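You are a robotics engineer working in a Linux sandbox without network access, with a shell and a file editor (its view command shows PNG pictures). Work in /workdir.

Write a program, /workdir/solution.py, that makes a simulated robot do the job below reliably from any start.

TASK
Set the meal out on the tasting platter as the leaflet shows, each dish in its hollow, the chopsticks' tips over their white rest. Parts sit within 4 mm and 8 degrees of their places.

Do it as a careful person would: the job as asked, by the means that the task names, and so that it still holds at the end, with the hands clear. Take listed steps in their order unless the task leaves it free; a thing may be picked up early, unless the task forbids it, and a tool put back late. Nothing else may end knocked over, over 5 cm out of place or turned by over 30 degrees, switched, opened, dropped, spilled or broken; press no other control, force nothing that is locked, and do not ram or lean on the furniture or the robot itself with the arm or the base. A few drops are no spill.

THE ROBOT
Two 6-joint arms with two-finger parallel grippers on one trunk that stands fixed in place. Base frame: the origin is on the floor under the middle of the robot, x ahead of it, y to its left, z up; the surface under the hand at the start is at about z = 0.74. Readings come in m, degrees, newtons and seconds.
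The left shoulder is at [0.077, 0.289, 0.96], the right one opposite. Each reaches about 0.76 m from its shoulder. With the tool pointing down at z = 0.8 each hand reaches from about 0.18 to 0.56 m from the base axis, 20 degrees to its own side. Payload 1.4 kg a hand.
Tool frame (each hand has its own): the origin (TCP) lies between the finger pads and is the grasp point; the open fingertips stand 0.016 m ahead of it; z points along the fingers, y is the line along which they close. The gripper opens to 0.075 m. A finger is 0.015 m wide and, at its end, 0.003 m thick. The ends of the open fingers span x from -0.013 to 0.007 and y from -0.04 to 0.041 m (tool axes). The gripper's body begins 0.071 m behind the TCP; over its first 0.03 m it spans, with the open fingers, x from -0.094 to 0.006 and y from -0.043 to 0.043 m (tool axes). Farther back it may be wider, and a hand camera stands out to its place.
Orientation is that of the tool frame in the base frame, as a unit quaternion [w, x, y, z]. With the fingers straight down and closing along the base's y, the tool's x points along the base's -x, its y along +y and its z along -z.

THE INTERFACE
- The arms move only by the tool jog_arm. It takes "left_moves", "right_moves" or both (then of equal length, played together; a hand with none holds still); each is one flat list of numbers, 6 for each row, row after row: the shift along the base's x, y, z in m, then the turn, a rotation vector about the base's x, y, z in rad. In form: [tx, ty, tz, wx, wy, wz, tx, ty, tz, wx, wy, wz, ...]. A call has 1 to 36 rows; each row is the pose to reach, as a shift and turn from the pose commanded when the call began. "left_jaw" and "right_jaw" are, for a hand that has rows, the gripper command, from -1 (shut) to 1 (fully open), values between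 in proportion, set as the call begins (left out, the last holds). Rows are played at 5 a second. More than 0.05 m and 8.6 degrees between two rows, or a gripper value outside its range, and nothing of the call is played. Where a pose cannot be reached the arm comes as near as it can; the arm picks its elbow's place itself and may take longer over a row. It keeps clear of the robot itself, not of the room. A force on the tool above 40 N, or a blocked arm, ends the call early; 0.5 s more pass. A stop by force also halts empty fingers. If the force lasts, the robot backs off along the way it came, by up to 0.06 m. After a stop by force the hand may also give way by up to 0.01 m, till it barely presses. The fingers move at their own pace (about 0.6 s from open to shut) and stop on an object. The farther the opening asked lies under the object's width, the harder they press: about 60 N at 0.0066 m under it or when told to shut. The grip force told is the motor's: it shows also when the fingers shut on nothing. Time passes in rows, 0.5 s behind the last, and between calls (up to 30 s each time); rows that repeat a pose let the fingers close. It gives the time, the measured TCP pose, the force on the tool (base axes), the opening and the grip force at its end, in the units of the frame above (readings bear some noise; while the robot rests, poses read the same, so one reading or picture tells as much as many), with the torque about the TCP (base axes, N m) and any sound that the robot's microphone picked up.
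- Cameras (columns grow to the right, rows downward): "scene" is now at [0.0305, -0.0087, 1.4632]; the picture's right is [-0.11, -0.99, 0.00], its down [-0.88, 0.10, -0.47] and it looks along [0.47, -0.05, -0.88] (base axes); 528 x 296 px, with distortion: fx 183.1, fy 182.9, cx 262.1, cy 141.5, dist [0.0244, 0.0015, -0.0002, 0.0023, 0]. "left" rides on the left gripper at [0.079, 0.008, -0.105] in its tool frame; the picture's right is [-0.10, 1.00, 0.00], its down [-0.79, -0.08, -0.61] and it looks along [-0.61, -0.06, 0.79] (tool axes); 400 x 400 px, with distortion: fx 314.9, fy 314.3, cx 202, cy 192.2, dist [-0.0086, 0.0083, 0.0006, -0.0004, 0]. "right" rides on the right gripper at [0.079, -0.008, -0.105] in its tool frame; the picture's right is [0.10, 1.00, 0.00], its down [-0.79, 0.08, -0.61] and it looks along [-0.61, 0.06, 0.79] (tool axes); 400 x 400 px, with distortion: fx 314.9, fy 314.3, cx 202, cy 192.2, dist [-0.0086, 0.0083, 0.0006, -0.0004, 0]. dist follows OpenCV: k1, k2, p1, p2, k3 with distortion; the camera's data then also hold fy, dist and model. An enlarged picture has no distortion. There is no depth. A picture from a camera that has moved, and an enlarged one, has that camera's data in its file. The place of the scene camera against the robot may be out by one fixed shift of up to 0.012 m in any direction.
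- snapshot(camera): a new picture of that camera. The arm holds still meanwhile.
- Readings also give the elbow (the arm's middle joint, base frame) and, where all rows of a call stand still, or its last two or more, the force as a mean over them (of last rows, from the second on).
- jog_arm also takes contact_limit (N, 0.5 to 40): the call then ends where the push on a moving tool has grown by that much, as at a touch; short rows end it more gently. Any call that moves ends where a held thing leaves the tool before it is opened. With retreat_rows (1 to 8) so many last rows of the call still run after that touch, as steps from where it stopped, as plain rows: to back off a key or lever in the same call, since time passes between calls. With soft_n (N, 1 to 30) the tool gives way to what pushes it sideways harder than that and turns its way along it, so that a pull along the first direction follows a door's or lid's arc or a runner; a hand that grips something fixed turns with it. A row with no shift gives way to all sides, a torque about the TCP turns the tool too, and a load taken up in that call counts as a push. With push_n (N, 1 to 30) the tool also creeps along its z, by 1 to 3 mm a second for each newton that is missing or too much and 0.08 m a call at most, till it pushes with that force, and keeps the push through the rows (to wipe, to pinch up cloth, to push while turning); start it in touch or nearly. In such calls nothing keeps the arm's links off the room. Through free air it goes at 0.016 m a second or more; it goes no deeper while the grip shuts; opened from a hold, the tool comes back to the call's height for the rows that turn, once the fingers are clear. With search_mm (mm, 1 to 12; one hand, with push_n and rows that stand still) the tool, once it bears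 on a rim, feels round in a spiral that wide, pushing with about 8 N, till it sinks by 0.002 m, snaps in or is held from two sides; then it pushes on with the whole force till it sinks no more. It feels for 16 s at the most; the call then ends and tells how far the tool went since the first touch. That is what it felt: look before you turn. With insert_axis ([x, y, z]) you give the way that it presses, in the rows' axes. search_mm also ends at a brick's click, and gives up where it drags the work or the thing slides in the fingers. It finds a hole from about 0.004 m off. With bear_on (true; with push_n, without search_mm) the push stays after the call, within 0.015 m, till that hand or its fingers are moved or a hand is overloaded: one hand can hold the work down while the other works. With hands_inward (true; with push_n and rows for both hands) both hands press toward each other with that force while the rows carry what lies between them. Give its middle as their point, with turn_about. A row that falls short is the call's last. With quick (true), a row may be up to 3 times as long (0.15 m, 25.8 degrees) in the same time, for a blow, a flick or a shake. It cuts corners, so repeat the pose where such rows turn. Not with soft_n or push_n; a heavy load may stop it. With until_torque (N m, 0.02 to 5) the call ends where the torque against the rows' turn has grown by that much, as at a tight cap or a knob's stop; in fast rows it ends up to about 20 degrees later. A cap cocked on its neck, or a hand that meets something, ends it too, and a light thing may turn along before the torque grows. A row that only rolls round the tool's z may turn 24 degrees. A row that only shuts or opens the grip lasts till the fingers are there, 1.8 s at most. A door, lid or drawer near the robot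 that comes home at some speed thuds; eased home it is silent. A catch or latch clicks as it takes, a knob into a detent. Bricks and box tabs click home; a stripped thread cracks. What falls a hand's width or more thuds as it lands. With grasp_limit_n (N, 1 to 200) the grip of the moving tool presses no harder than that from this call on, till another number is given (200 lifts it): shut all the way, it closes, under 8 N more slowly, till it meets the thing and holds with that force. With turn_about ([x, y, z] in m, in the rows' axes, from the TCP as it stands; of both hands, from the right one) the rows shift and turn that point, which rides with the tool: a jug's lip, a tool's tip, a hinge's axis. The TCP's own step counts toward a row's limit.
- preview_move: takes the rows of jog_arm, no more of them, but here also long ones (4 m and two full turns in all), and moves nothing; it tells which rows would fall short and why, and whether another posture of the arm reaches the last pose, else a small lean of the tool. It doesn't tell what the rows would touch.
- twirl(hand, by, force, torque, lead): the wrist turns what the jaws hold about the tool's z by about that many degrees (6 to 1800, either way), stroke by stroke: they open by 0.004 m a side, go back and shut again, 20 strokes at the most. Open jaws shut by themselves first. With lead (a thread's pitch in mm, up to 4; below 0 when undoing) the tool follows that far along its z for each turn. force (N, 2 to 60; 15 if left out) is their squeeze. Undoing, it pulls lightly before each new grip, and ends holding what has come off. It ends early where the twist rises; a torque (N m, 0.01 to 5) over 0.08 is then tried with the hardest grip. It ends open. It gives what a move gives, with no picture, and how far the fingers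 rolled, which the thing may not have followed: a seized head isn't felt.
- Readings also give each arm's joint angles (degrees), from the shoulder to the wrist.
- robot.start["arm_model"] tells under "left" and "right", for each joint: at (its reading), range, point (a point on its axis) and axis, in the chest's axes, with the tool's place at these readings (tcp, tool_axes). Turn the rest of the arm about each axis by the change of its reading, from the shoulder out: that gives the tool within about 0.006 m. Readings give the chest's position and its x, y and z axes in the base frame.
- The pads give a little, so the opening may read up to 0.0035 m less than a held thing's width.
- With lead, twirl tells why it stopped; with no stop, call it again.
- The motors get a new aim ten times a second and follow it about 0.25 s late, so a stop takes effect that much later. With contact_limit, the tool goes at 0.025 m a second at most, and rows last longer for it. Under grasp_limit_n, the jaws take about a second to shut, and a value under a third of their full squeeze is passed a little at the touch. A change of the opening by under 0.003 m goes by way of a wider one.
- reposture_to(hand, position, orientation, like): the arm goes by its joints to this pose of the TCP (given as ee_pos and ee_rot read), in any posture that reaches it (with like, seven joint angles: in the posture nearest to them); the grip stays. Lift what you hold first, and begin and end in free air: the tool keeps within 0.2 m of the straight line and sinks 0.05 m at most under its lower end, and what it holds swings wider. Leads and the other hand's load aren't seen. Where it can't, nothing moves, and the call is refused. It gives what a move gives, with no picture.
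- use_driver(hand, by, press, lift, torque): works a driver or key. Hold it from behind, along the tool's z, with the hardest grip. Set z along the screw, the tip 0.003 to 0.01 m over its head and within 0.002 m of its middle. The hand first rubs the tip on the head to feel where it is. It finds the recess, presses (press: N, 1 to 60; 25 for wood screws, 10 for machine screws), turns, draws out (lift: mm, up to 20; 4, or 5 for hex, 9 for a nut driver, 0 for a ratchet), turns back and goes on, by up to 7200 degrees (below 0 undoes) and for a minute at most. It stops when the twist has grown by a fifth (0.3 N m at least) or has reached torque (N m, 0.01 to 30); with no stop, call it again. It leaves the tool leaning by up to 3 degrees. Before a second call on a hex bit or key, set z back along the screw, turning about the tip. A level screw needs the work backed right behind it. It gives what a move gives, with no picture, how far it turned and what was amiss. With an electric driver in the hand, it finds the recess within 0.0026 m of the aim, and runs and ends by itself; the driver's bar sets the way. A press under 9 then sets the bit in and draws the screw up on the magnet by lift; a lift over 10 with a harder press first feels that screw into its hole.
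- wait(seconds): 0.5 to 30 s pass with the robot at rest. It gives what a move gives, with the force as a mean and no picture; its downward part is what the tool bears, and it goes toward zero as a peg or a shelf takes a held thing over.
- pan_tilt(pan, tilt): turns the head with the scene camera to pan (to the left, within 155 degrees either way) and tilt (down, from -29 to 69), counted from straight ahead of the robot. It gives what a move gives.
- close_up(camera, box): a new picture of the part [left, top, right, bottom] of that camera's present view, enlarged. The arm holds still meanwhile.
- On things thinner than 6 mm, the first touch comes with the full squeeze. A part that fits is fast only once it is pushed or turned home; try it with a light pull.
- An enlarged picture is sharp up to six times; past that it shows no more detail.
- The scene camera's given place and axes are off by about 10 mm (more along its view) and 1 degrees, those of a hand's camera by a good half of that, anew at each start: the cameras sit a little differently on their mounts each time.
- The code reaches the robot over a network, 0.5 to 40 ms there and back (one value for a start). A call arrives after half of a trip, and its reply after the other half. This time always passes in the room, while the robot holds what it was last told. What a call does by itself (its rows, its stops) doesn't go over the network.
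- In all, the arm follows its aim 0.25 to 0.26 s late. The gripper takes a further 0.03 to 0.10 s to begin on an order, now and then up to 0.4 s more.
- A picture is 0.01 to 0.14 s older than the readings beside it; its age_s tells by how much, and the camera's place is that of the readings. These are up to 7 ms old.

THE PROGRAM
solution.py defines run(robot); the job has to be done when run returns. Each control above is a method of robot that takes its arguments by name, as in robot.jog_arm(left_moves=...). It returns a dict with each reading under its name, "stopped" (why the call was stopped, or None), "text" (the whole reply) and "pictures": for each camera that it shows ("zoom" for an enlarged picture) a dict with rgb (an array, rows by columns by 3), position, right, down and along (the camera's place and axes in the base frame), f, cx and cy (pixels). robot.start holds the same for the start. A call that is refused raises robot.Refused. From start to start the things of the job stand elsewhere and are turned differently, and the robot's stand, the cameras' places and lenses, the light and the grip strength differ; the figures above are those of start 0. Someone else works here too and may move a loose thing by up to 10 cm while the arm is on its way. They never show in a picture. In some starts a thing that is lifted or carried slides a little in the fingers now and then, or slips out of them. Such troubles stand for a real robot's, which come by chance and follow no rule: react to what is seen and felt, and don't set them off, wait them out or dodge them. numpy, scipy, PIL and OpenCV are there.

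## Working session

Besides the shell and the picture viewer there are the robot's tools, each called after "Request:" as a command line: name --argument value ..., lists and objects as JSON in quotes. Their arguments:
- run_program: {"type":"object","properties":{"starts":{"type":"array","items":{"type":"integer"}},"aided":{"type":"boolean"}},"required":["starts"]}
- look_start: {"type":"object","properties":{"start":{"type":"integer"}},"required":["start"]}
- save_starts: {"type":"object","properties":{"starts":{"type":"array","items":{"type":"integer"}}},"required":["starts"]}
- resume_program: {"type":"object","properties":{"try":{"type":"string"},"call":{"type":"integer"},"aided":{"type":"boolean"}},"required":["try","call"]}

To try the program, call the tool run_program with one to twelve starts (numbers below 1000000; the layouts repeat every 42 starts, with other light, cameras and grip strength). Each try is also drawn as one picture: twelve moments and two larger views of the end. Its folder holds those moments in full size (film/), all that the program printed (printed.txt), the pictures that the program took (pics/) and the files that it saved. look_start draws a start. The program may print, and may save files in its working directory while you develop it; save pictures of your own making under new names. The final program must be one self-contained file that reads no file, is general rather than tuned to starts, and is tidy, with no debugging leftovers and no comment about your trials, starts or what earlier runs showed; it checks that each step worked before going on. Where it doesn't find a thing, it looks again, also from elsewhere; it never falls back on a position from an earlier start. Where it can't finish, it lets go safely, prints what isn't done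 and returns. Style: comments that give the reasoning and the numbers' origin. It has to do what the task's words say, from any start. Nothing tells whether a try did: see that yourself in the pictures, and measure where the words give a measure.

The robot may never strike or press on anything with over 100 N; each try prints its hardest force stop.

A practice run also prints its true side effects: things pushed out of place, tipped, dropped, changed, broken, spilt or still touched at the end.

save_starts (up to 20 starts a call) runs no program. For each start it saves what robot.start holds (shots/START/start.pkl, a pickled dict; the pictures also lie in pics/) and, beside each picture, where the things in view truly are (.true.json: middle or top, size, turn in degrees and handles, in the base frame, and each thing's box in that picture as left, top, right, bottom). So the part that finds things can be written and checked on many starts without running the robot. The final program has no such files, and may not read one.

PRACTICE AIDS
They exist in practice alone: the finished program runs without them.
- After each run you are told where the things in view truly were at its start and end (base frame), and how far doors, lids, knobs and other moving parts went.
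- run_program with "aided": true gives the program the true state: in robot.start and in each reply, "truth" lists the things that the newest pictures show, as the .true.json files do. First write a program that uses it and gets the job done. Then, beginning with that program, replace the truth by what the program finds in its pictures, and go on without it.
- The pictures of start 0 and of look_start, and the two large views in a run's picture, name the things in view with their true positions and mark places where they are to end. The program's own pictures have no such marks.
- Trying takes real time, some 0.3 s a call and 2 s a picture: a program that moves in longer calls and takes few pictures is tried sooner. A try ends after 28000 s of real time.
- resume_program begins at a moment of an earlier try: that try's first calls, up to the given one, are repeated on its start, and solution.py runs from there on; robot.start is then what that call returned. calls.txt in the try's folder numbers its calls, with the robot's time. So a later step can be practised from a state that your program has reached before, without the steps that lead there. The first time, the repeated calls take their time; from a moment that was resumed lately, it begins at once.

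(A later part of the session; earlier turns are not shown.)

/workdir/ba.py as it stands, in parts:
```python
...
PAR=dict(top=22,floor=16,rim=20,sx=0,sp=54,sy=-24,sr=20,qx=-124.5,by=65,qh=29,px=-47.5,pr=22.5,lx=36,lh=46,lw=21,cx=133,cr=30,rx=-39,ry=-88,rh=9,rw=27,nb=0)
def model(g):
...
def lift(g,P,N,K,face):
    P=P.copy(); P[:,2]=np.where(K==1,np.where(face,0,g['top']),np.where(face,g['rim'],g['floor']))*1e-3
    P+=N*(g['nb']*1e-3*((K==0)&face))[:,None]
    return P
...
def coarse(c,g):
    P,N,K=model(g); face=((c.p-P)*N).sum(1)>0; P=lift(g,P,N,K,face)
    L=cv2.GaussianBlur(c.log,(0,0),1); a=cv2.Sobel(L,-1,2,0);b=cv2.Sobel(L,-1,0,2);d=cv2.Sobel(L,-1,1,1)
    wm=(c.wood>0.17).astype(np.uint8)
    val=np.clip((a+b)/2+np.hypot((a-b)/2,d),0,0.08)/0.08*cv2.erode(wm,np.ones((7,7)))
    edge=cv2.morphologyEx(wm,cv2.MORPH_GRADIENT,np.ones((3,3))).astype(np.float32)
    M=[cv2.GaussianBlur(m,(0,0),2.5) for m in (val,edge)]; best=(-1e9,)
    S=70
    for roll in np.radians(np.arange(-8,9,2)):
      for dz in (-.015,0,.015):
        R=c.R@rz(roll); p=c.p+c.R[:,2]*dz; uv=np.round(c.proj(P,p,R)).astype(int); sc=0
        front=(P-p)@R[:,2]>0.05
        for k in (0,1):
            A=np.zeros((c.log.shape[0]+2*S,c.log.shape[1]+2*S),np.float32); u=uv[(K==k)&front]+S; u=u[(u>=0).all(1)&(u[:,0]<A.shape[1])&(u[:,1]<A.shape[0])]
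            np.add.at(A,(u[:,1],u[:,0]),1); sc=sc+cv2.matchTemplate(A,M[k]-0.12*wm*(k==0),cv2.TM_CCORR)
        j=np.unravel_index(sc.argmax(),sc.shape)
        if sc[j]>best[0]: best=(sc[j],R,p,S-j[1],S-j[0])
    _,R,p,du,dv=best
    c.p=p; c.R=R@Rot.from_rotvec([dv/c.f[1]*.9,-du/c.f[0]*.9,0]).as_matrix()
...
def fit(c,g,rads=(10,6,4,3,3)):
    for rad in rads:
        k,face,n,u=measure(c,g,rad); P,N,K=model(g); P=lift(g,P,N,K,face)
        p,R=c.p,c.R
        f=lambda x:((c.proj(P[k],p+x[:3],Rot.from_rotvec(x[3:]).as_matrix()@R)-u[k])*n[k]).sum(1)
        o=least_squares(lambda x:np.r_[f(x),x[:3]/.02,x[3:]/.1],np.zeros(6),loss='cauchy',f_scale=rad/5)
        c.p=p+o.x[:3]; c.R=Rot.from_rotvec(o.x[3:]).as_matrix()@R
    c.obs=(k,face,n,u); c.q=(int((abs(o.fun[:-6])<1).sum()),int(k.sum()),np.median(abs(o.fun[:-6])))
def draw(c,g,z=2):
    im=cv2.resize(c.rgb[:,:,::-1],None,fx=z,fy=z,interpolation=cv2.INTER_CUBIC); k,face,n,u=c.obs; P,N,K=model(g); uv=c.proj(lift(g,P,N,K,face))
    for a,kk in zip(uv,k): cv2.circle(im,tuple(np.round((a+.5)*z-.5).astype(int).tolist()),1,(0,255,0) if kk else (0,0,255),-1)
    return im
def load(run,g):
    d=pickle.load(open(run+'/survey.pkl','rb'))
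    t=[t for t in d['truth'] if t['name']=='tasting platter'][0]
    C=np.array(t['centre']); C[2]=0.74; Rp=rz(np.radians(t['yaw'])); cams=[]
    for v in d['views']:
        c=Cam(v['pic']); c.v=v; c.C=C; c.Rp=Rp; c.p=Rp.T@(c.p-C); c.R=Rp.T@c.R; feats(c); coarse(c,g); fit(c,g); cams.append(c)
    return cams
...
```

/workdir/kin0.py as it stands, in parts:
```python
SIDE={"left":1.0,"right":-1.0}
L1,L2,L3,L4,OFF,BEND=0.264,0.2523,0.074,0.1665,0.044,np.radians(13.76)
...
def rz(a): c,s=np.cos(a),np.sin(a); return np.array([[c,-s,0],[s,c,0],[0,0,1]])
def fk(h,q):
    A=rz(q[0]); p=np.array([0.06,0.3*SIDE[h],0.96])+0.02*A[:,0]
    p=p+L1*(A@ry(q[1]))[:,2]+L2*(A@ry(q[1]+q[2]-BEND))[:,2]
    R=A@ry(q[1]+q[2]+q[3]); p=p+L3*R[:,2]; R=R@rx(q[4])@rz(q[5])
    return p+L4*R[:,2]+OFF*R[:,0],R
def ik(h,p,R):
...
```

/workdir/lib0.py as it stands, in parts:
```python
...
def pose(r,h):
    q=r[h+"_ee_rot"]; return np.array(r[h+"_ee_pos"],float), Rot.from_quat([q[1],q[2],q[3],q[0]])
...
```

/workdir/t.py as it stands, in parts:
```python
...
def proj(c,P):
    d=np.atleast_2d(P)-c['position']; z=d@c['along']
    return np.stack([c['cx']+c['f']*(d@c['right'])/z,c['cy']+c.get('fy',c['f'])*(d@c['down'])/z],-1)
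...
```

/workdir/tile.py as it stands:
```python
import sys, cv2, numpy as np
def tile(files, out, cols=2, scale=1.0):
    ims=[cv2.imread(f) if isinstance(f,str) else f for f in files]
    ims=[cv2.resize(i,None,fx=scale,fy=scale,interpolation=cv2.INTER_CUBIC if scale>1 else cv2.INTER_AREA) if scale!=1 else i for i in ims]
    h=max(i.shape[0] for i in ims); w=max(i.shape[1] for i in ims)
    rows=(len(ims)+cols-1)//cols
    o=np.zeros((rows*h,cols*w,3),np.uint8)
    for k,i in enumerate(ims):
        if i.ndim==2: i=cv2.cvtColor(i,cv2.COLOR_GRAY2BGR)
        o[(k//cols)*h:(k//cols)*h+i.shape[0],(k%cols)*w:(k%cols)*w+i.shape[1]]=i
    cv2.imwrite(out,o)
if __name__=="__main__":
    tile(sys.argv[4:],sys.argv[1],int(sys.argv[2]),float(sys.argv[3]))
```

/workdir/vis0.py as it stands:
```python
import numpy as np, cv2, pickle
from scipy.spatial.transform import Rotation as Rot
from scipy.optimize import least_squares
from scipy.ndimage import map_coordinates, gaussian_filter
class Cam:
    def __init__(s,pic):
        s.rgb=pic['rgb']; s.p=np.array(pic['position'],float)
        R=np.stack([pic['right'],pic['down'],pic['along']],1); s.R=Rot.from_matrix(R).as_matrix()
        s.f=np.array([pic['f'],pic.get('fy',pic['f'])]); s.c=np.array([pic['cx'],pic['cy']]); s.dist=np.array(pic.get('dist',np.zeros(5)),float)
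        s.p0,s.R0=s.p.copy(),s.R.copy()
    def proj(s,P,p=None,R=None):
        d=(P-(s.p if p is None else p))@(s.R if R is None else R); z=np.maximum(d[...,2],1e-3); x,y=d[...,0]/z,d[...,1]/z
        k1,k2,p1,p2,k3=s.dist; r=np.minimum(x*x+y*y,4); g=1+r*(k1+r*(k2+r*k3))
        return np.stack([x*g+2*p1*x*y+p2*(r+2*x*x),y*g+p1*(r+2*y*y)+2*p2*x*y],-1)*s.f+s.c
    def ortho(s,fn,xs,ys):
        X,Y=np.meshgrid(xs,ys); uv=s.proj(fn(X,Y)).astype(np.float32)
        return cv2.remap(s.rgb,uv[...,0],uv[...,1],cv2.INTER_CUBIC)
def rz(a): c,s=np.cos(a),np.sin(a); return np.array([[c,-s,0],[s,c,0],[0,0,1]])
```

View /workdir/my/a.png

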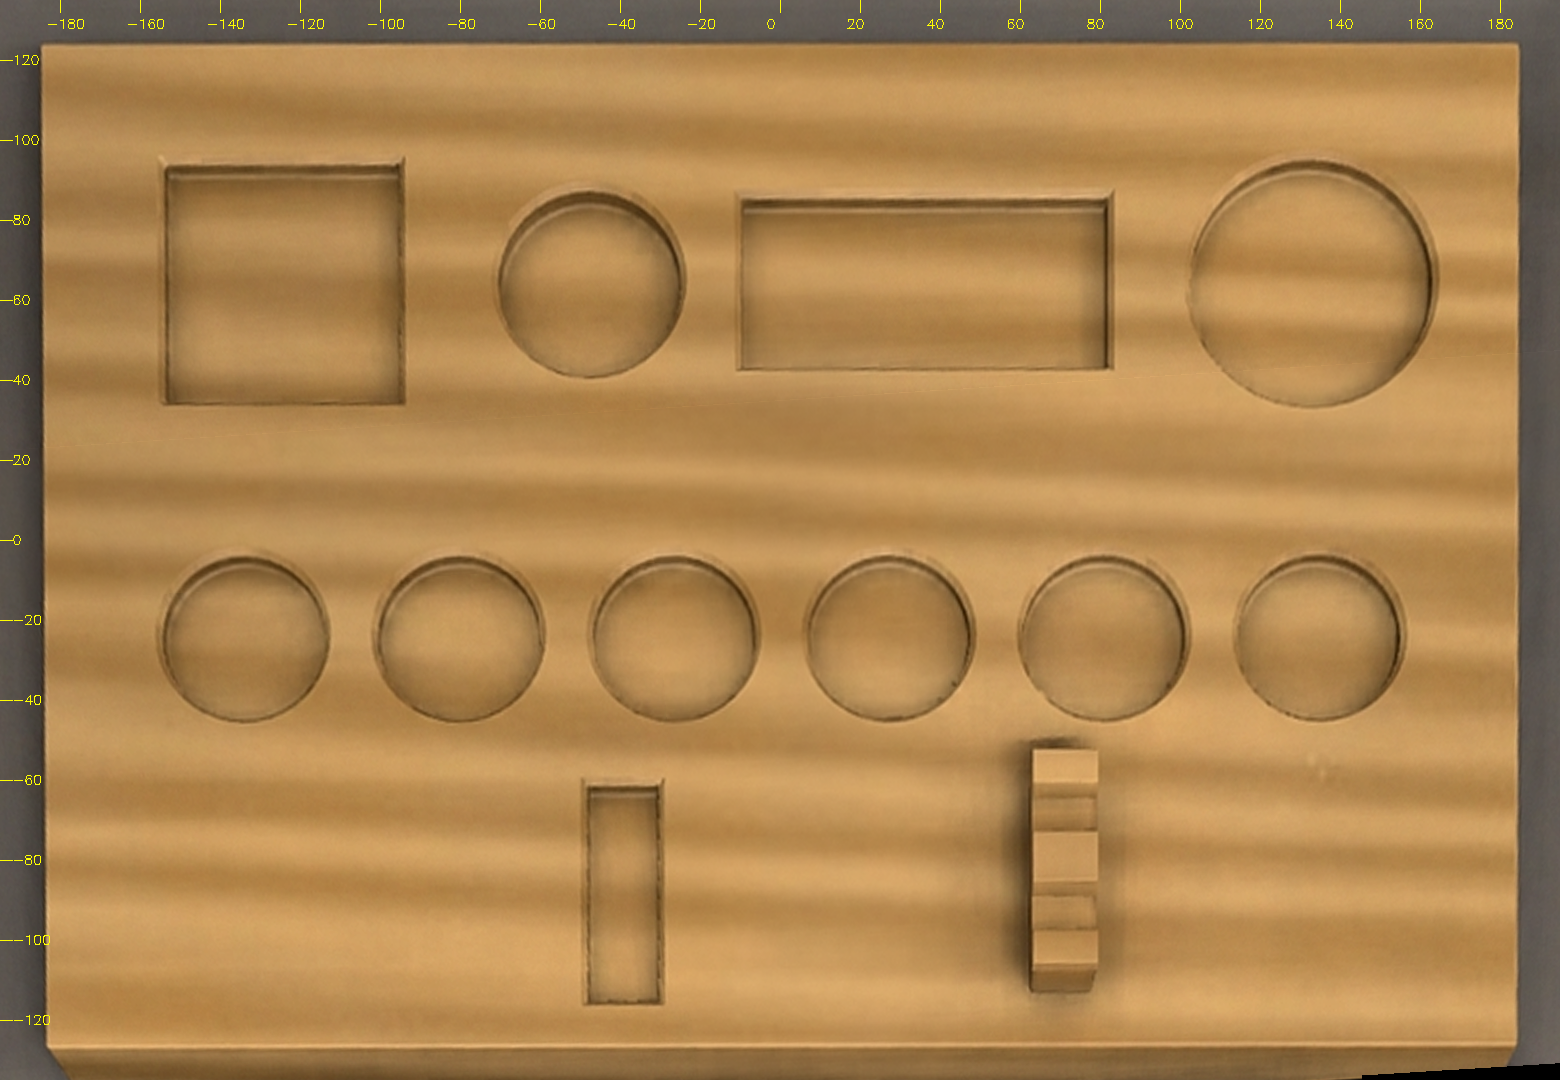

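```bash
cd /workdir; sed -i 's/M\[k\]-0.12\*wm\*(k==0),cv2/(M[k]-0.12*wm*(k==0)).astype(np.float32),cv2/' ba.py; time python3 ba.py
```

```text
0 left (175, 324, np.float64(0.95150377823085)) [  4.34 -10.38  -6.72] [0.71 0.84 1.63]
3 left (249, 375, np.float64(0.7252087896779009)) [  3.9  -10.73  -7.17] [0.57 0.91 1.4 ]
5 left (157, 260, np.float64(0.7104139671755414)) [  8.51  -5.58 -11.79] [-0.06  0.57  1.73]
6 left (217, 319, np.float64(0.527314780279155)) [  2.54 -10.28 -11.15] [0.6  0.33 1.4 ]
8 left (312, 460, np.float64(0.7303254045435918)) [ -5.15 -14.01  -5.77] [ 1.15 -0.4   2.14]
9 left (133, 221, np.float64(0.6980487543601154)) [ 11.09  -2.93 -12.18] [-0.26  0.86  1.32]
10 left (236, 389, np.float64(0.6756338467827676)) [ -3.28 -12.51  -3.79] [ 1.63 -0.13  2.15]
12 left (211, 369, np.float64(0.7480906716969701)) [ 3.07 -9.76 -6.61] [0.73 0.74 1.9 ]
13 left (239, 389, np.float64(0.6819230346134986)) [ 7.03 -8.58 -5.91] [0.34 1.06 1.55]
14 left (190, 304, np.float64(0.6807834972145883)) [12.4  -3.02 -5.97] [0.7  1.06 2.09]
15 left (163, 271, np.float64(0.6591159184058608)) [  4.31  -9.02 -12.27] [ 0.96 -0.74  2.34]
16 left (198, 337, np.float64(0.7192287777505854)) [  8.5   -8.38 -11.89] [0.84 0.46 2.09]
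18 left (232, 322, np.float64(0.4826214215720941)) [ -5.89 -11.46  -6.9 ] [ 1.28 -0.04  1.62]
19 left (279, 408, np.float64(0.7097979041422713)) [ 7.22 -7.57 -7.8 ] [0.5  0.78 1.52]
22 left (264, 386, np.float64(0.7285217895697532)) [ -2.98 -11.81  -9.55] [ 0.64 -0.01  2.15]
24 left (317, 443, np.float64(0.5240473063217218)) [ -5.13 -13.6   -1.86] [ 1.47 -0.01  2.04]
25 left (186, 348, np.float64(0.8754581364923579)) [ 5.63 -7.88 -5.73] [0.49 1.07 1.75]
30 left (158, 262, np.float64(0.6516345523914497)) [10.74 -2.34 -4.99] [0.6  1.   1.98]
32 left (262, 427, np.float64(0.7407425457091517)) [ 8.16 -7.91 -6.25] [0.7  0.95 2.11]
34 left (232, 376, np.float64(0.7396491493093644)) [ 8.33 -7.45 -6.98] [0.55 0.98 1.98]
36 right (316, 416, np.float64(0.49119597980559626)) [ 3.1   1.71 -7.11] [-0.15  1.25 -0.99]
37 right (177, 306, np.float64(0.7372278957204096)) [-3.09  1.41  0.95] [-1.5   1.77 -1.73]
40 right (185, 288, np.float64(0.6433686721681179)) [ 4.7  -4.69 -3.95] [-0.85  1.5  -0.94]
41 right (284, 415, np.float64(0.6765788051997313)) [ 2.23 -0.86 -6.18] [-0.84  0.49 -1.09]
42 right (249, 337, np.float64(0.4988216338748003)) [-5.32  0.68 -8.67] [-0.75  1.77 -1.24]
44 right (196, 312, np.float64(0.7267418837902834)) [ 2.6   1.25 -6.34] [-0.46  0.68 -1.43]
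45 right (178, 330, np.float64(0.8633167959952812)) [ 0.15  3.26 -5.67] [-0.95  0.59 -1.77]
46 right (270, 392, np.float64(0.724956492209601)) [ 3.06  2.85 -5.26] [-0.27  1.94 -0.86]
47 right (151, 267, np.float64(0.7898430118012433)) [ 4.08 -3.94 -2.95] [-0.76  1.5  -0.97]
48 right (154, 272, np.float64(0.7705816139276818)) [-0.87  3.91 -2.32] [-0.74  0.63 -1.01]
49 right (173, 282, np.float64(0.7718407512872234)) [ 4.6  -2.65 -2.45] [-0.92  1.79 -1.11]
50 right (223, 343, np.float64(0.7033753087745416)) [ 1.28  4.94 -5.63] [-1.47  0.39 -0.8 ]
51 right (241, 319, np.float64(0.6988011116275957)) [ 3.72 -0.2  -5.11] [-0.28  2.38 -0.94]
52 right (258, 413, np.float64(0.6564945809155676)) [ 6.   -1.67 -3.6 ] [-0.34  1.92 -0.74]
54 right (244, 387, np.float64(0.6960814722697286)) [  2.34   5.48 -10.11] [-1.96 -0.14 -1.55]
56 right (138, 216, np.float64(0.6090718605085926)) [ 3.55 -1.55 -8.19] [-0.42  2.15 -0.48]
57 right (240, 370, np.float64(0.7174186385863001)) [ 1.53 -0.24 -6.08] [-0.41  1.69 -0.86]
58 right (187, 338, np.float64(0.8563269454341458)) [ 1.87  0.2  -6.28] [-0.29  1.31 -1.  ]
60 right (197, 295, np.float64(0.5804696600010566)) [  0.94   3.57 -12.26] [-2.62 -0.01 -0.77]
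61 right (207, 337, np.float64(0.617571083117551)) [-3.4   3.23 -8.06] [-1.77 -0.37 -1.71]
66 right (277, 365, np.float64(0.49671718871499587)) [-0.54  4.19 -0.99] [-1.38  2.39 -1.07]
67 right (283, 444, np.float64(0.7034670750362914)) [10.24 -2.54 -8.49] [-2.13  0.53 -1.18]
72 left (159, 307, np.float64(0.9297947170907006)) [-8.76 -0.23 -7.63] [1.14 0.72 0.53]
74 left (155, 234, np.float64(0.6767293514951631)) [-5.62  5.57 -8.08] [1.29 0.04 1.03]
76 left (144, 251, np.float64(0.6955598091344131)) [-6.41 -3.73 -4.  ] [0.15 0.17 0.1 ]
78 left (230, 347, np.float64(0.6917997994284475)) [ -5.97  -9.82 -10.96] [ 1.75 -0.39  0.51]
79 left (260, 398, np.float64(0.6372675062776705)) [-7.64 -1.18 -9.31] [1.14 0.55 0.86]
80 left (249, 381, np.float64(0.6030536356060869)) [-11.99  -0.13  -1.9 ] [2.26 0.35 1.29]
81 left (224, 366, np.float64(0.6894460427088324)) [-6.93  0.91 -6.94] [1.29 0.23 0.89]
83 left (220, 339, np.float64(0.7243839003396415)) [-9.89 -7.54 -5.03] [ 1.97 -0.03  1.28]
84 left (231, 329, np.float64(0.6641486124936875)) [  0.95  -9.09 -13.27] [2.21 0.06 1.13]
86 left (289, 453, np.float64(0.7398739207252265)) [-9.77 -2.2  -7.94] [1.45 0.42 0.95]
89 left (222, 354, np.float64(0.6011218945690372)) [-11.84   4.06  -1.96] [2.33 0.35 1.08]
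90 left (239, 351, np.float64(0.5071183585306811)) [-7.68  1.35 -7.7 ] [1.01 0.06 0.41]
96 left (212, 312, np.float64(0.5810903644319645)) [ -7.18   0.99 -11.28] [ 1.32 -0.43  0.39]
97 left (231, 374, np.float64(0.6925914075519743)) [-12.77  -0.27  -7.93] [1.56 0.4  1.37]
100 left (231, 326, np.float64(0.6506390101632873)) [ -8.37  -0.06 -11.25] [1.5  0.12 1.  ]
102 left (169, 242, np.float64(0.5059531843953645)) [ -6.8    5.21 -10.86] [1.45 0.58 1.07]
103 left (256, 419, np.float64(0.7471714055550991)) [ -9.03   0.53 -10.39] [1.34 0.66 1.36]
104 left (238, 399, np.float64(0.7728316088219738)) [-5.24 -3.2  -8.57] [1.45 0.26 1.25]
105 left (147, 270, np.float64(0.8735877800368259)) [ -3.9   -9.03 -14.7 ] [ 1.9  -0.87  0.3 ]
107 left (130, 228, np.float64(0.8930488572024595)) [-10.17   3.87 -12.  ] [ 1.29 -0.11  1.33]
108 right (247, 401, np.float64(0.5848258865689198)) [ -7.56 -15.2   -8.6 ] [ 0.25 -0.94  3.34]
109 right (226, 373, np.float64(0.7578017662704359)) [ 2.81 -9.6  -7.53] [-0.66 -2.98  2.84]
112 right (269, 386, np.float64(0.6877223841227428)) [-19.45  -9.49  -7.  ] [ 0.   -0.9   3.53]
114 right (233, 344, np.float64(0.5331141491553213)) [  0.58 -14.16  -7.02] [ 0.51 -1.44  3.26]
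118 right (224, 375, np.float64(0.6762235694143359)) [ -8.04 -12.57  -5.55] [ 0.08 -1.28  3.6 ]
120 right (262, 408, np.float64(0.5400457634622489)) [  2.59 -14.47  -6.74] [-0.12 -1.56  3.7 ]
125 right (173, 250, np.float64(0.7061689115916835)) [  5.13  -3.09 -11.04] [ 1.92 -1.86  3.2 ]
126 right (197, 275, np.float64(0.46208710914226764)) [ -3.19 -15.05 -10.14] [ 0.84 -1.79  3.69]
129 right (289, 444, np.float64(0.7307026512862662)) [-18.6   -9.4   -9.54] [-0.27 -1.08  3.51]
132 right (189, 290, np.float64(0.5198594136156427)) [-12.95 -10.97  -9.26] [-1.5  -2.65  2.45]
135 right (251, 395, np.float64(0.6767526537509562)) [-14.91 -11.08  -4.83] [-0.19 -0.66  3.68]
136 right (111, 200, np.float64(0.8473604885756745)) [-11.49 -10.4   -7.79] [-0.73 -2.98  3.42]
137 right (239, 397, np.float64(0.7481028903477182)) [-14.46 -11.    -4.42] [-0.   -0.22  3.56]
138 right (252, 410, np.float64(0.7400535927045626)) [  1.64 -11.28  -7.5 ] [-0.77 -2.48  3.02]
140 right (139, 235, np.float64(0.6619310986801438)) [ -2.4  -12.62  -7.76] [-0.24 -3.34  2.78]
143 right (257, 408, np.float64(0.7577650229047883)) [-10.46 -14.63 -10.01] [ 0.51 -1.99  3.22]
real	2m18.936s
user	1m58.603s
sys	0m19.489s
```

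```bash
cd /workdir; cat > ba2.py <<'EOF'
from ba import *
def getcams(f):
    cams=[]
    for d in pickle.load(open(f,'rb')):
        c=Cam.__new__(Cam); c.__dict__=d; cams.append(c)
    return cams
if __name__=="__main__":
  cams=getcams('my/cams.pkl')
  g=dict(PAR); keys=list(g)
  for it in range(5):
    H=np.eye(len(keys))*1e-3; b=np.zeros(len(keys)); allr=[]
    mods=[]
    for kk in keys:
        g2=dict(g); g2[kk]+=0.01; mods.append((g2,model(g2)))
    P,N,K=model(g)
    for c in cams:
        fit(c,g,(3,3)); k,face,n,u=c.obs
        f=lambda P,x:((c.proj(P[k],c.p+x[:3],Rot.from_rotvec(x[3:]).as_matrix()@c.R)-u[k])*n[k]).sum(1)
        P0=lift(g,P,N,K,face); r=f(P0,np.zeros(6)); w=1/np.sqrt(1+(r/0.6)**2)
        Jc=np.stack([(f(P0,e*1e-5)-r)/1e-5 for e in np.eye(6)],1)*w[:,None]
        Jg=np.stack([(f(lift(g2,*m,face),np.zeros(6))-r)/0.01 for g2,m in mods],1)*w[:,None]
        Q=np.linalg.qr(Jc)[0]; Jg-=Q@(Q.T@Jg); H+=Jg.T@Jg; b+=Jg.T@(r*w); allr.append(np.c_[r,K[k],face[k]])
    dx=-np.linalg.solve(H,b)
    for kk,x in zip(keys,dx): g[kk]=round(g[kk]+float(x)*1.3,2)
    a=np.concatenate(allr)
    print(g,[(round(np.median(a[(a[:,1]==k)&(a[:,2]==f),0]),2),round(np.median(abs(a[(a[:,1]==k)&(a[:,2]==f),0])),2)) for k in (0,1) for f in (0,1)])
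  pickle.dump([c.__dict__ for c in cams],open('my/cams2.pkl','wb')); pickle.dump(g,open('my/g.pkl','wb'))
  tile([draw(c,g,2) for c in (cams[48],cams[3])],'my/a.png',2)
EOF
time python3 ba2.py
```

```text
{'top': 20.71, 'floor': 17.16, 'rim': 20.06, 'sx': 0.05, 'sp': 53.86, 'sy': -22.12, 'sr': 20.12, 'qx': -124.48, 'by': 65.94, 'qh': 29.08, 'px': -47.79, 'pr': 22.25, 'lx': 36.01, 'lh': 45.51, 'lw': 20.54, 'cx': 132.74, 'cr': 29.9, 'rx': -39.81, 'ry': -85.99, 'rh': 8.91, 'rw': 26.6, 'nb': 0.15} [(np.float64(-0.49), np.float64(0.72)), (np.float64(-0.1), np.float64(0.55)), (np.float64(0.52), np.float64(0.68)), (np.float64(-0.26), np.float64(0.3))]
{'top': 19.73, 'floor': 16.68, 'rim': 19.56, 'sx': 0.06, 'sp': 53.82, 'sy': -21.76, 'sr': 20.2, 'qx': -124.39, 'by': 66.01, 'qh': 29.07, 'px': -47.75, 'pr': 22.23, 'lx': 36.07, 'lh': 45.48, 'lw': 20.64, 'cx': 132.69, 'cr': 30.02, 'rx': -39.83, 'ry': -85.61, 'rh': 8.9, 'rw': 26.66, 'nb': 0.21} [(np.float64(-0.04), np.float64(0.24)), (np.float64(-0.01), np.float64(0.45)), (np.float64(0.07), np.float64(0.27)), (np.float64(-0.02), np.float64(0.23))]
{'top': 19.52, 'floor': 16.53, 'rim': 19.46, 'sx': 0.07, 'sp': 53.81, 'sy': -21.7, 'sr': 20.21, 'qx': -124.37, 'by': 66.0, 'qh': 29.06, 'px': -47.72, 'pr': 22.21, 'lx': 36.1, 'lh': 45.47, 'lw': 20.69, 'cx': 132.7, 'cr': 30.05, 'rx': -39.82, 'ry': -85.52, 'rh': 8.9, 'rw': 26.66, 'nb': 0.26} [(np.float64(0.0), np.float64(0.23)), (np.float64(0.01), np.float64(0.46)), (np.float64(-0.0), np.float64(0.25)), (np.float64(0.01), np.float64(0.23))]
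{'top': 19.48, 'floor': 16.5, 'rim': 19.45, 'sx': 0.07, 'sp': 53.81, 'sy': -21.69, 'sr': 20.21, 'qx': -124.38, 'by': 65.99, 'qh': 29.05, 'px': -47.71, 'pr': 22.21, 'lx': 36.1, 'lh': 45.48, 'lw': 20.71, 'cx': 132.7, 'cr': 30.05, 'rx': -39.82, 'ry': -85.5, 'rh': 8.89, 'rw': 26.65, 'nb': 0.29} [(np.float64(0.0), np.float64(0.23)), (np.float64(0.01), np.float64(0.45)), (np.float64(-0.0), np.float64(0.25)), (np.float64(0.01), np.float64(0.24))]
{'top': 19.49, 'floor': 16.52, 'rim': 19.47, 'sx': 0.07, 'sp': 53.81, 'sy': -21.69, 'sr': 20.21, 'qx': -124.38, 'by': 65.99, 'qh': 29.05, 'px': -47.71, 'pr': 22.21, 'lx': 36.1, 'lh': 45.47, 'lw': 20.72, 'cx': 132.7, 'cr': 30.05, 'rx': -39.82, 'ry': -85.49, 'rh': 8.89, 'rw': 26.65, 'nb': 0.3} [(np.float64(0.0), np.float64(0.23)), (np.float64(0.01), np.float64(0.45)), (np.float64(-0.01), np.float64(0.25)), (np.float64(0.01), np.float64(0.24))]
real	0m40.241s
user	0m39.047s
sys	0m1.311s
```

```bash
cd /workdir; cat kin0.py | sed '1i import numpy as np' > kin.py; cat > t.py <<'EOF'
from ba2 import *
from kin import *
cams=getcams('my/cams2.pkl')
def mount(h):
    s=SIDE[h]; R=np.array([[-0.098*s,0.9952,0.0007],[-0.7875,-0.0772*s,-0.6114],[-0.6084,-0.0604*s,0.7913]]).T
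    return np.array([0.079,0.0078*s,-0.105]),Rot.from_matrix(R).as_matrix()
# nominal mount from resting readings
for h in SIDE:
    A=[];B=[]
    for c in cams:
        if c.v['h']!=h: continue
        r=c.v['r']; q=r[h+'_ee_rot']; R=Rot.from_quat([q[1],q[2],q[3],q[0]]).as_matrix(); A.append(R.T@(c.p0-r[h+'_ee_pos'])); B.append(R.T@c.R0)
    print(h,np.mean(A,0)*1e3,np.std(A,0)*1e3,np.mean(B,0).T.round(4).tolist())
for c in cams:
    h=c.v['h']; mp,mR=mount(h); R=c.R0@mR.T; c.q=ik(h,c.p0-R@mp,R)
    c.pw=c.Rp@c.p+c.C; c.Rw=c.Rp@c.R
def grav(q):
    a2=q[1]; a3=q[1]+q[2]-BEND; a4=q[1]+q[2]+q[3]
    t4=0.14*1.2*np.sin(a4)*np.cos(q[4]); t3=t4+0.25*1.9*np.sin(a3); t2=t3+0.264*2.8*np.sin(a2)
    return np.array([0,t2,t3,t4,0.1*np.cos(a4)*np.sin(q[4]),0])
for gi in range(4):
    C=cams[gi*36:gi*36+36]; h=C[0].v['h']; mp,mR=mount(h)
    sg=[np.zeros(6)]
    for a,b in zip(C[:-1],C[1:]):
        p,R=fk(h,a.q); p2,R2=fk(h,b.q); qb=ik(h,p2+(p-p2)*0.2,Rot.from_rotvec(0.2*Rot.from_matrix(R@R2.T).as_rotvec()).as_matrix()@R2)
        sg.append(np.tanh(np.degrees(b.q-qb)/0.5))
    for name in ('off','off+grav','off+back','off+grav+back','+scale'):
        def res(x):
            o=[]
            for c,s in zip(C,sg):
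                dq=x[:6]+('grav' in name or 'sc' in name)*x[15:21]*grav(c.q)+('back' in name or 'sc' in name)*x[21:27]*s+('sc' in name)*x[27:33]*(c.q-np.mean([k.q for k in C],0))
                p,R=fk(h,c.q+np.radians(dq)); pc=p+R@(mp+x[6:9]*1e-3); Rc=R@Rot.from_rotvec(np.radians(x[9:12])).as_matrix()@mR
                Z=rz(np.radians(x[14])); pw=Z@(c.pw-c.C)+c.C+np.r_[x[12:14]*1e-3,0]; Rw=Z@c.Rw
                a=np.array([0,0,0.15])
                o.append(np.r_[(pw+Rw@a-pc-Rc@a)*1e3,np.degrees(Rot.from_matrix(Rw@Rc.T).as_rotvec())*3])
            return np.r_[np.ravel(o),x[:6]/3,x[6:9]/6,x[9:12]/.6,x[12:15]/.3,x[15:]/5]
        o=least_squares(res,np.zeros(33),loss='soft_l1'); r=o.fun[:216].reshape(-1,6)
        print(gi,h,name,'rms',np.sqrt((r**2).mean(0))/[1,1,1,3,3,3])
        if name in('off+grav+back','+scale'): print('    off',o.x[:6],'mount',o.x[6:12],'grav',o.x[16:20],'back',o.x[21:27],'sc',o.x[27:])
EOF
time python3 t.py
```

```text
left [  79.15    7.57 -105.72] [0.56 0.38 0.2 ] [[-0.0974, 0.9952, 0.0012], [-0.7876, -0.0763, -0.6115], [-0.6085, -0.0605, 0.7913]]
right [  78.99   -8.09 -104.13] [1.24 1.38 0.29] [[0.0975, 0.9952, -0.0004], [-0.7878, 0.0769, -0.6112], [-0.6082, 0.0599, 0.7915]]
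0 left off rms [1.28 1.38 1.11 0.17 0.14 0.16]
0 left off+grav rms [1.06 1.29 0.99 0.13 0.12 0.17]
0 left off+back rms [0.73 0.64 1.1  0.18 0.11 0.16]
0 left off+grav+back rms [0.48 0.57 0.99 0.13 0.11 0.16]
    off [ 0.06  0.26 -1.51 -0.77 -0.5  -1.47] mount [-10.53  -0.09   5.67  -0.2    0.54  -0.06] grav [0.17 4.26 2.73 2.9 ] back [-0.22 -0.07 -0.04 -0.03 -0.12 -0.08] sc [0. 0. 0. 0. 0. 0.]
0 left +scale rms [0.43 0.47 1.   0.13 0.11 0.15]
    off [ 0.05  0.71 -1.33 -0.83 -0.53 -1.53] mount [-10.7   -0.1    5.54  -0.2    0.47  -0.06] grav [-0.3   4.05  3.99  0.12] back [-0.19 -0.06 -0.02 -0.02 -0.09 -0.12] sc [-0.33  0.06 -0.18  0.04 -0.72  0.14]
1 right off rms [0.83 1.69 1.01 0.18 0.17 0.17]
1 right off+grav rms [0.53 1.71 0.88 0.17 0.16 0.17]
1 right off+back rms [0.65 1.11 0.93 0.16 0.16 0.14]
1 right off+grav+back rms [0.31 1.05 0.75 0.14 0.16 0.14]
    off [ 0.35  0.65 -2.86  1.82  1.12  1.46] mount [-1.92 -0.32  3.84 -0.76 -0.47  0.06] grav [0.04 5.9  1.07 0.95] back [-0.23 -0.09 -0.03 -0.08 -0.12 -0.04] sc [0. 0. 0. 0. 0. 0.]
1 right +scale rms [0.4  0.7  0.83 0.16 0.21 0.26]
    off [ 0.21  1.52 -3.43  1.61  1.14  1.47] mount [-1.99 -0.52  0.88 -0.78 -0.41  0.07] grav [ 0.04  5.56  1.07 -0.04] back [-0.18 -0.07  0.   -0.08 -0.12 -0.01] sc [-0.95 -0.48 -0.02  0.3  -0.03 -0.1 ]
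2 left off rms [1.05 1.43 1.23 0.25 0.19 0.21]
2 left off+grav rms [0.82 1.49 1.14 0.26 0.18 0.21]
2 left off+back rms [0.82 0.75 1.32 0.25 0.16 0.13]
2 left off+grav+back rms [0.65 0.7  1.14 0.25 0.17 0.14]
    off [ 0.12  1.07 -2.    0.12 -0.93 -0.74] mount [ 5.39 -4.53  1.65 -0.11  0.26  0.05] grav [-0.29  4.34  1.44 -0.47] back [-0.22 -0.06 -0.06 -0.07 -0.11 -0.07] sc [0. 0. 0. 0. 0. 0.]
2 left +scale rms [0.55 0.47 1.11 0.27 0.17 0.15]
    off [ 0.11  0.31 -1.25 -0.17 -0.94 -0.78] mount [ 5.28 -4.5   0.24 -0.1   0.21  0.05] grav [ 0.74  3.01  4.07 -0.06] back [-0.16 -0.04 -0.03 -0.05 -0.07 -0.07] sc [-0.58 -0.86 -0.12  0.3  -0.52  0.01]
3 right off rms [1.09 1.21 0.84 0.19 0.21 0.17]
3 right off+grav rms [1.01 1.15 0.86 0.17 0.16 0.18]
3 right off+back rms [0.91 0.84 0.77 0.22 0.19 0.1 ]
3 right off+grav+back rms [0.79 0.93 0.81 0.19 0.14 0.11]
    off [ 0.34 -1.77 -0.05 -2.01 -0.1  -3.28] mount [ 2.37 -7.7   2.94  0.46 -0.04  0.01] grav [0.85 3.64 3.07 4.8 ] back [-0.13 -0.07 -0.08 -0.04 -0.15 -0.05] sc [0. 0. 0. 0. 0. 0.]
3 right +scale rms [0.55 0.73 0.88 0.2  0.16 0.12]
    off [ 0.46 -0.23  1.36 -2.51 -0.1  -3.31] mount [ 2.3  -7.77  2.06  0.44 -0.12  0.01] grav [-1.27  2.75  4.94  0.2 ] back [-0.15 -0.04 -0.03 -0.05 -0.09 -0.04] sc [ 0.49  0.53 -0.87 -0.29 -1.38  0.01]
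real	2m11.019s
user	2m10.820s
sys	0m0.364s
```

```bash
cd /workdir; cat lib0.py kin0.py > t.py; cat >> t.py <<'EOF'
np.set_printoptions(precision=2,suppress=True,linewidth=200)
from scipy.optimize import least_squares
def jq(h,a):
    s=SIDE[h]; return np.radians([-s*a[0],a[1],a[3],a[4],-s*(a[5]-90),-s*a[6]])
for s in (0,3):
  d=pickle.load(open(f'runs/006_start{s}/survey.pkl','rb'))
  for h in SIDE:
    V=[v for v in d['views'] if v['h']==h]; A=[];B=[];C=[];D=[]
    for v in V:
        p,R=pose(v['r'],h); pj,Rj=fk(h,jq(h,v['r'][h+'_joint angles'])); c=v['pic']
        A.append(np.r_[(p-pj)*1e3,np.degrees(Rot.from_matrix(R.as_matrix()@Rj.T).as_rotvec())])
        Rc=np.stack([c['right'],c['down'],c['along']],1)
        B.append(np.r_[(c['position']-pj-Rj@[0.079,0.008*SIDE[h],-0.105])*1e3,Rj.T@(c['position']-pj)*1e3,np.degrees(Rot.from_matrix(Rj.T@Rc).as_rotvec())])
    print(s,h,'ee-fk',np.mean(A,0),np.std(A,0)); print('   cam-fk',np.mean(B,0),np.std(B,0))
    def jac(q):
        p,R=fk(h,q); return np.stack([np.r_[fk(h,q+e*1e-6)[0]-p,Rot.from_matrix(fk(h,q+e*1e-6)[1]@R.T).as_rotvec()]/1e-6 for e in np.eye(6)],1)
    TAU=np.array([jac(ik(h,pose(v['r'],h)[0],pose(v['r'],h)[1].as_matrix())).T@np.r_[v['r'][h+'_force'],v['r'][h+'_torque']] for v in V[1:]])
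    def chain(x):
        p,R=pose(V[0]['r'],h); pc=p+x[:3]; Rc=Rot.from_rotvec(x[3:])*R; E=[]
        for a,b in zip(V[:-1],V[1:]):
            p,R=pose(a['r'],h); pt,Rt=b['target']; pc=pc+pt-p; Rc=Rot.from_matrix(Rt)*R.inv()*Rc
            p2,R2=pose(b['r'],h); q2=ik(h,p2,R2.as_matrix()); qc=ik(h,pc,Rc.as_matrix()); E.append(np.degrees(q2-(q2 if qc is None else qc)))
        return np.array(E)
    o=least_squares(lambda x:(chain(x[:6])-TAU*x[6:12]).ravel(),np.zeros(12),loss='cauchy',f_scale=0.15)
    print('   deg/Nm',o.x[6:],'res',np.median(abs(o.fun.reshape(-1,6)),0),'tau',np.median(abs(TAU),0))
EOF
python3 t.py
```

```text
0 left ee-fk [-0.02  0.    0.16 -0.01 -0.    0.02] [0.24 0.26 0.25 0.05 0.05 0.06]
   cam-fk [  -0.78    0.5     0.8    79.61    7.72 -106.    -28.31  -31.4    91.7 ] [0.16 0.27 0.22 0.2  0.34 0.21 0.05 0.06 0.05]
   deg/Nm [ 0.47 -0.86  0.31 -0.24 -0.12  1.39] res [0.15 0.33 0.26 0.4  0.25 0.31] tau [0.25 0.79 1.58 1.31 0.09 0.11]
0 right ee-fk [-0.12 -0.04  0.13 -0.01  0.02 -0.01] [0.24 0.21 0.24 0.05 0.05 0.05]
   cam-fk [  -0.28   -1.85   -0.66   79.97   -9.15 -104.42  -30.5   -27.6    81.13] [0.22 0.22 0.2  0.98 0.68 0.29 0.1  0.08 0.05]
   deg/Nm [ 0.7  -1.42  0.44 -0.36  2.01  1.86] res [0.15 0.19 0.19 0.25 0.32 0.35] tau [0.18 0.57 1.6  1.22 0.07 0.09]
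3 left ee-fk [-0.03  0.08  0.21 -0.01 -0.01  0.02] [0.22 0.21 0.24 0.06 0.06 0.04]
   cam-fk [  -0.24   -0.66    0.87   78.71    7.36 -105.79  -28.42  -31.36   91.76] [0.23 0.21 0.23 0.41 0.23 0.23 0.04 0.05 0.04]
   deg/Nm [ 0.62 -1.07  0.37 -0.29 -1.01  2.13] res [0.1  0.24 0.16 0.22 0.38 0.31] tau [0.23 0.62 1.49 1.13 0.09 0.11]
3 right ee-fk [-0.05 -0.01  0.23  0.01  0.    0.  ] [0.22 0.3  0.29 0.04 0.07 0.07]
   cam-fk [   1.04    1.5    -0.65   78.14   -7.02 -104.24  -30.57  -27.69   81.12] [0.18 0.3  0.24 0.69 1.03 0.35 0.05 0.04 0.05]
   deg/Nm [ 0.51 -1.02  0.33 -0.21  0.95  1.24] res [0.14 0.38 0.19 0.23 0.25 0.31] tau [0.2  0.57 1.42 1.02 0.1  0.08]
```

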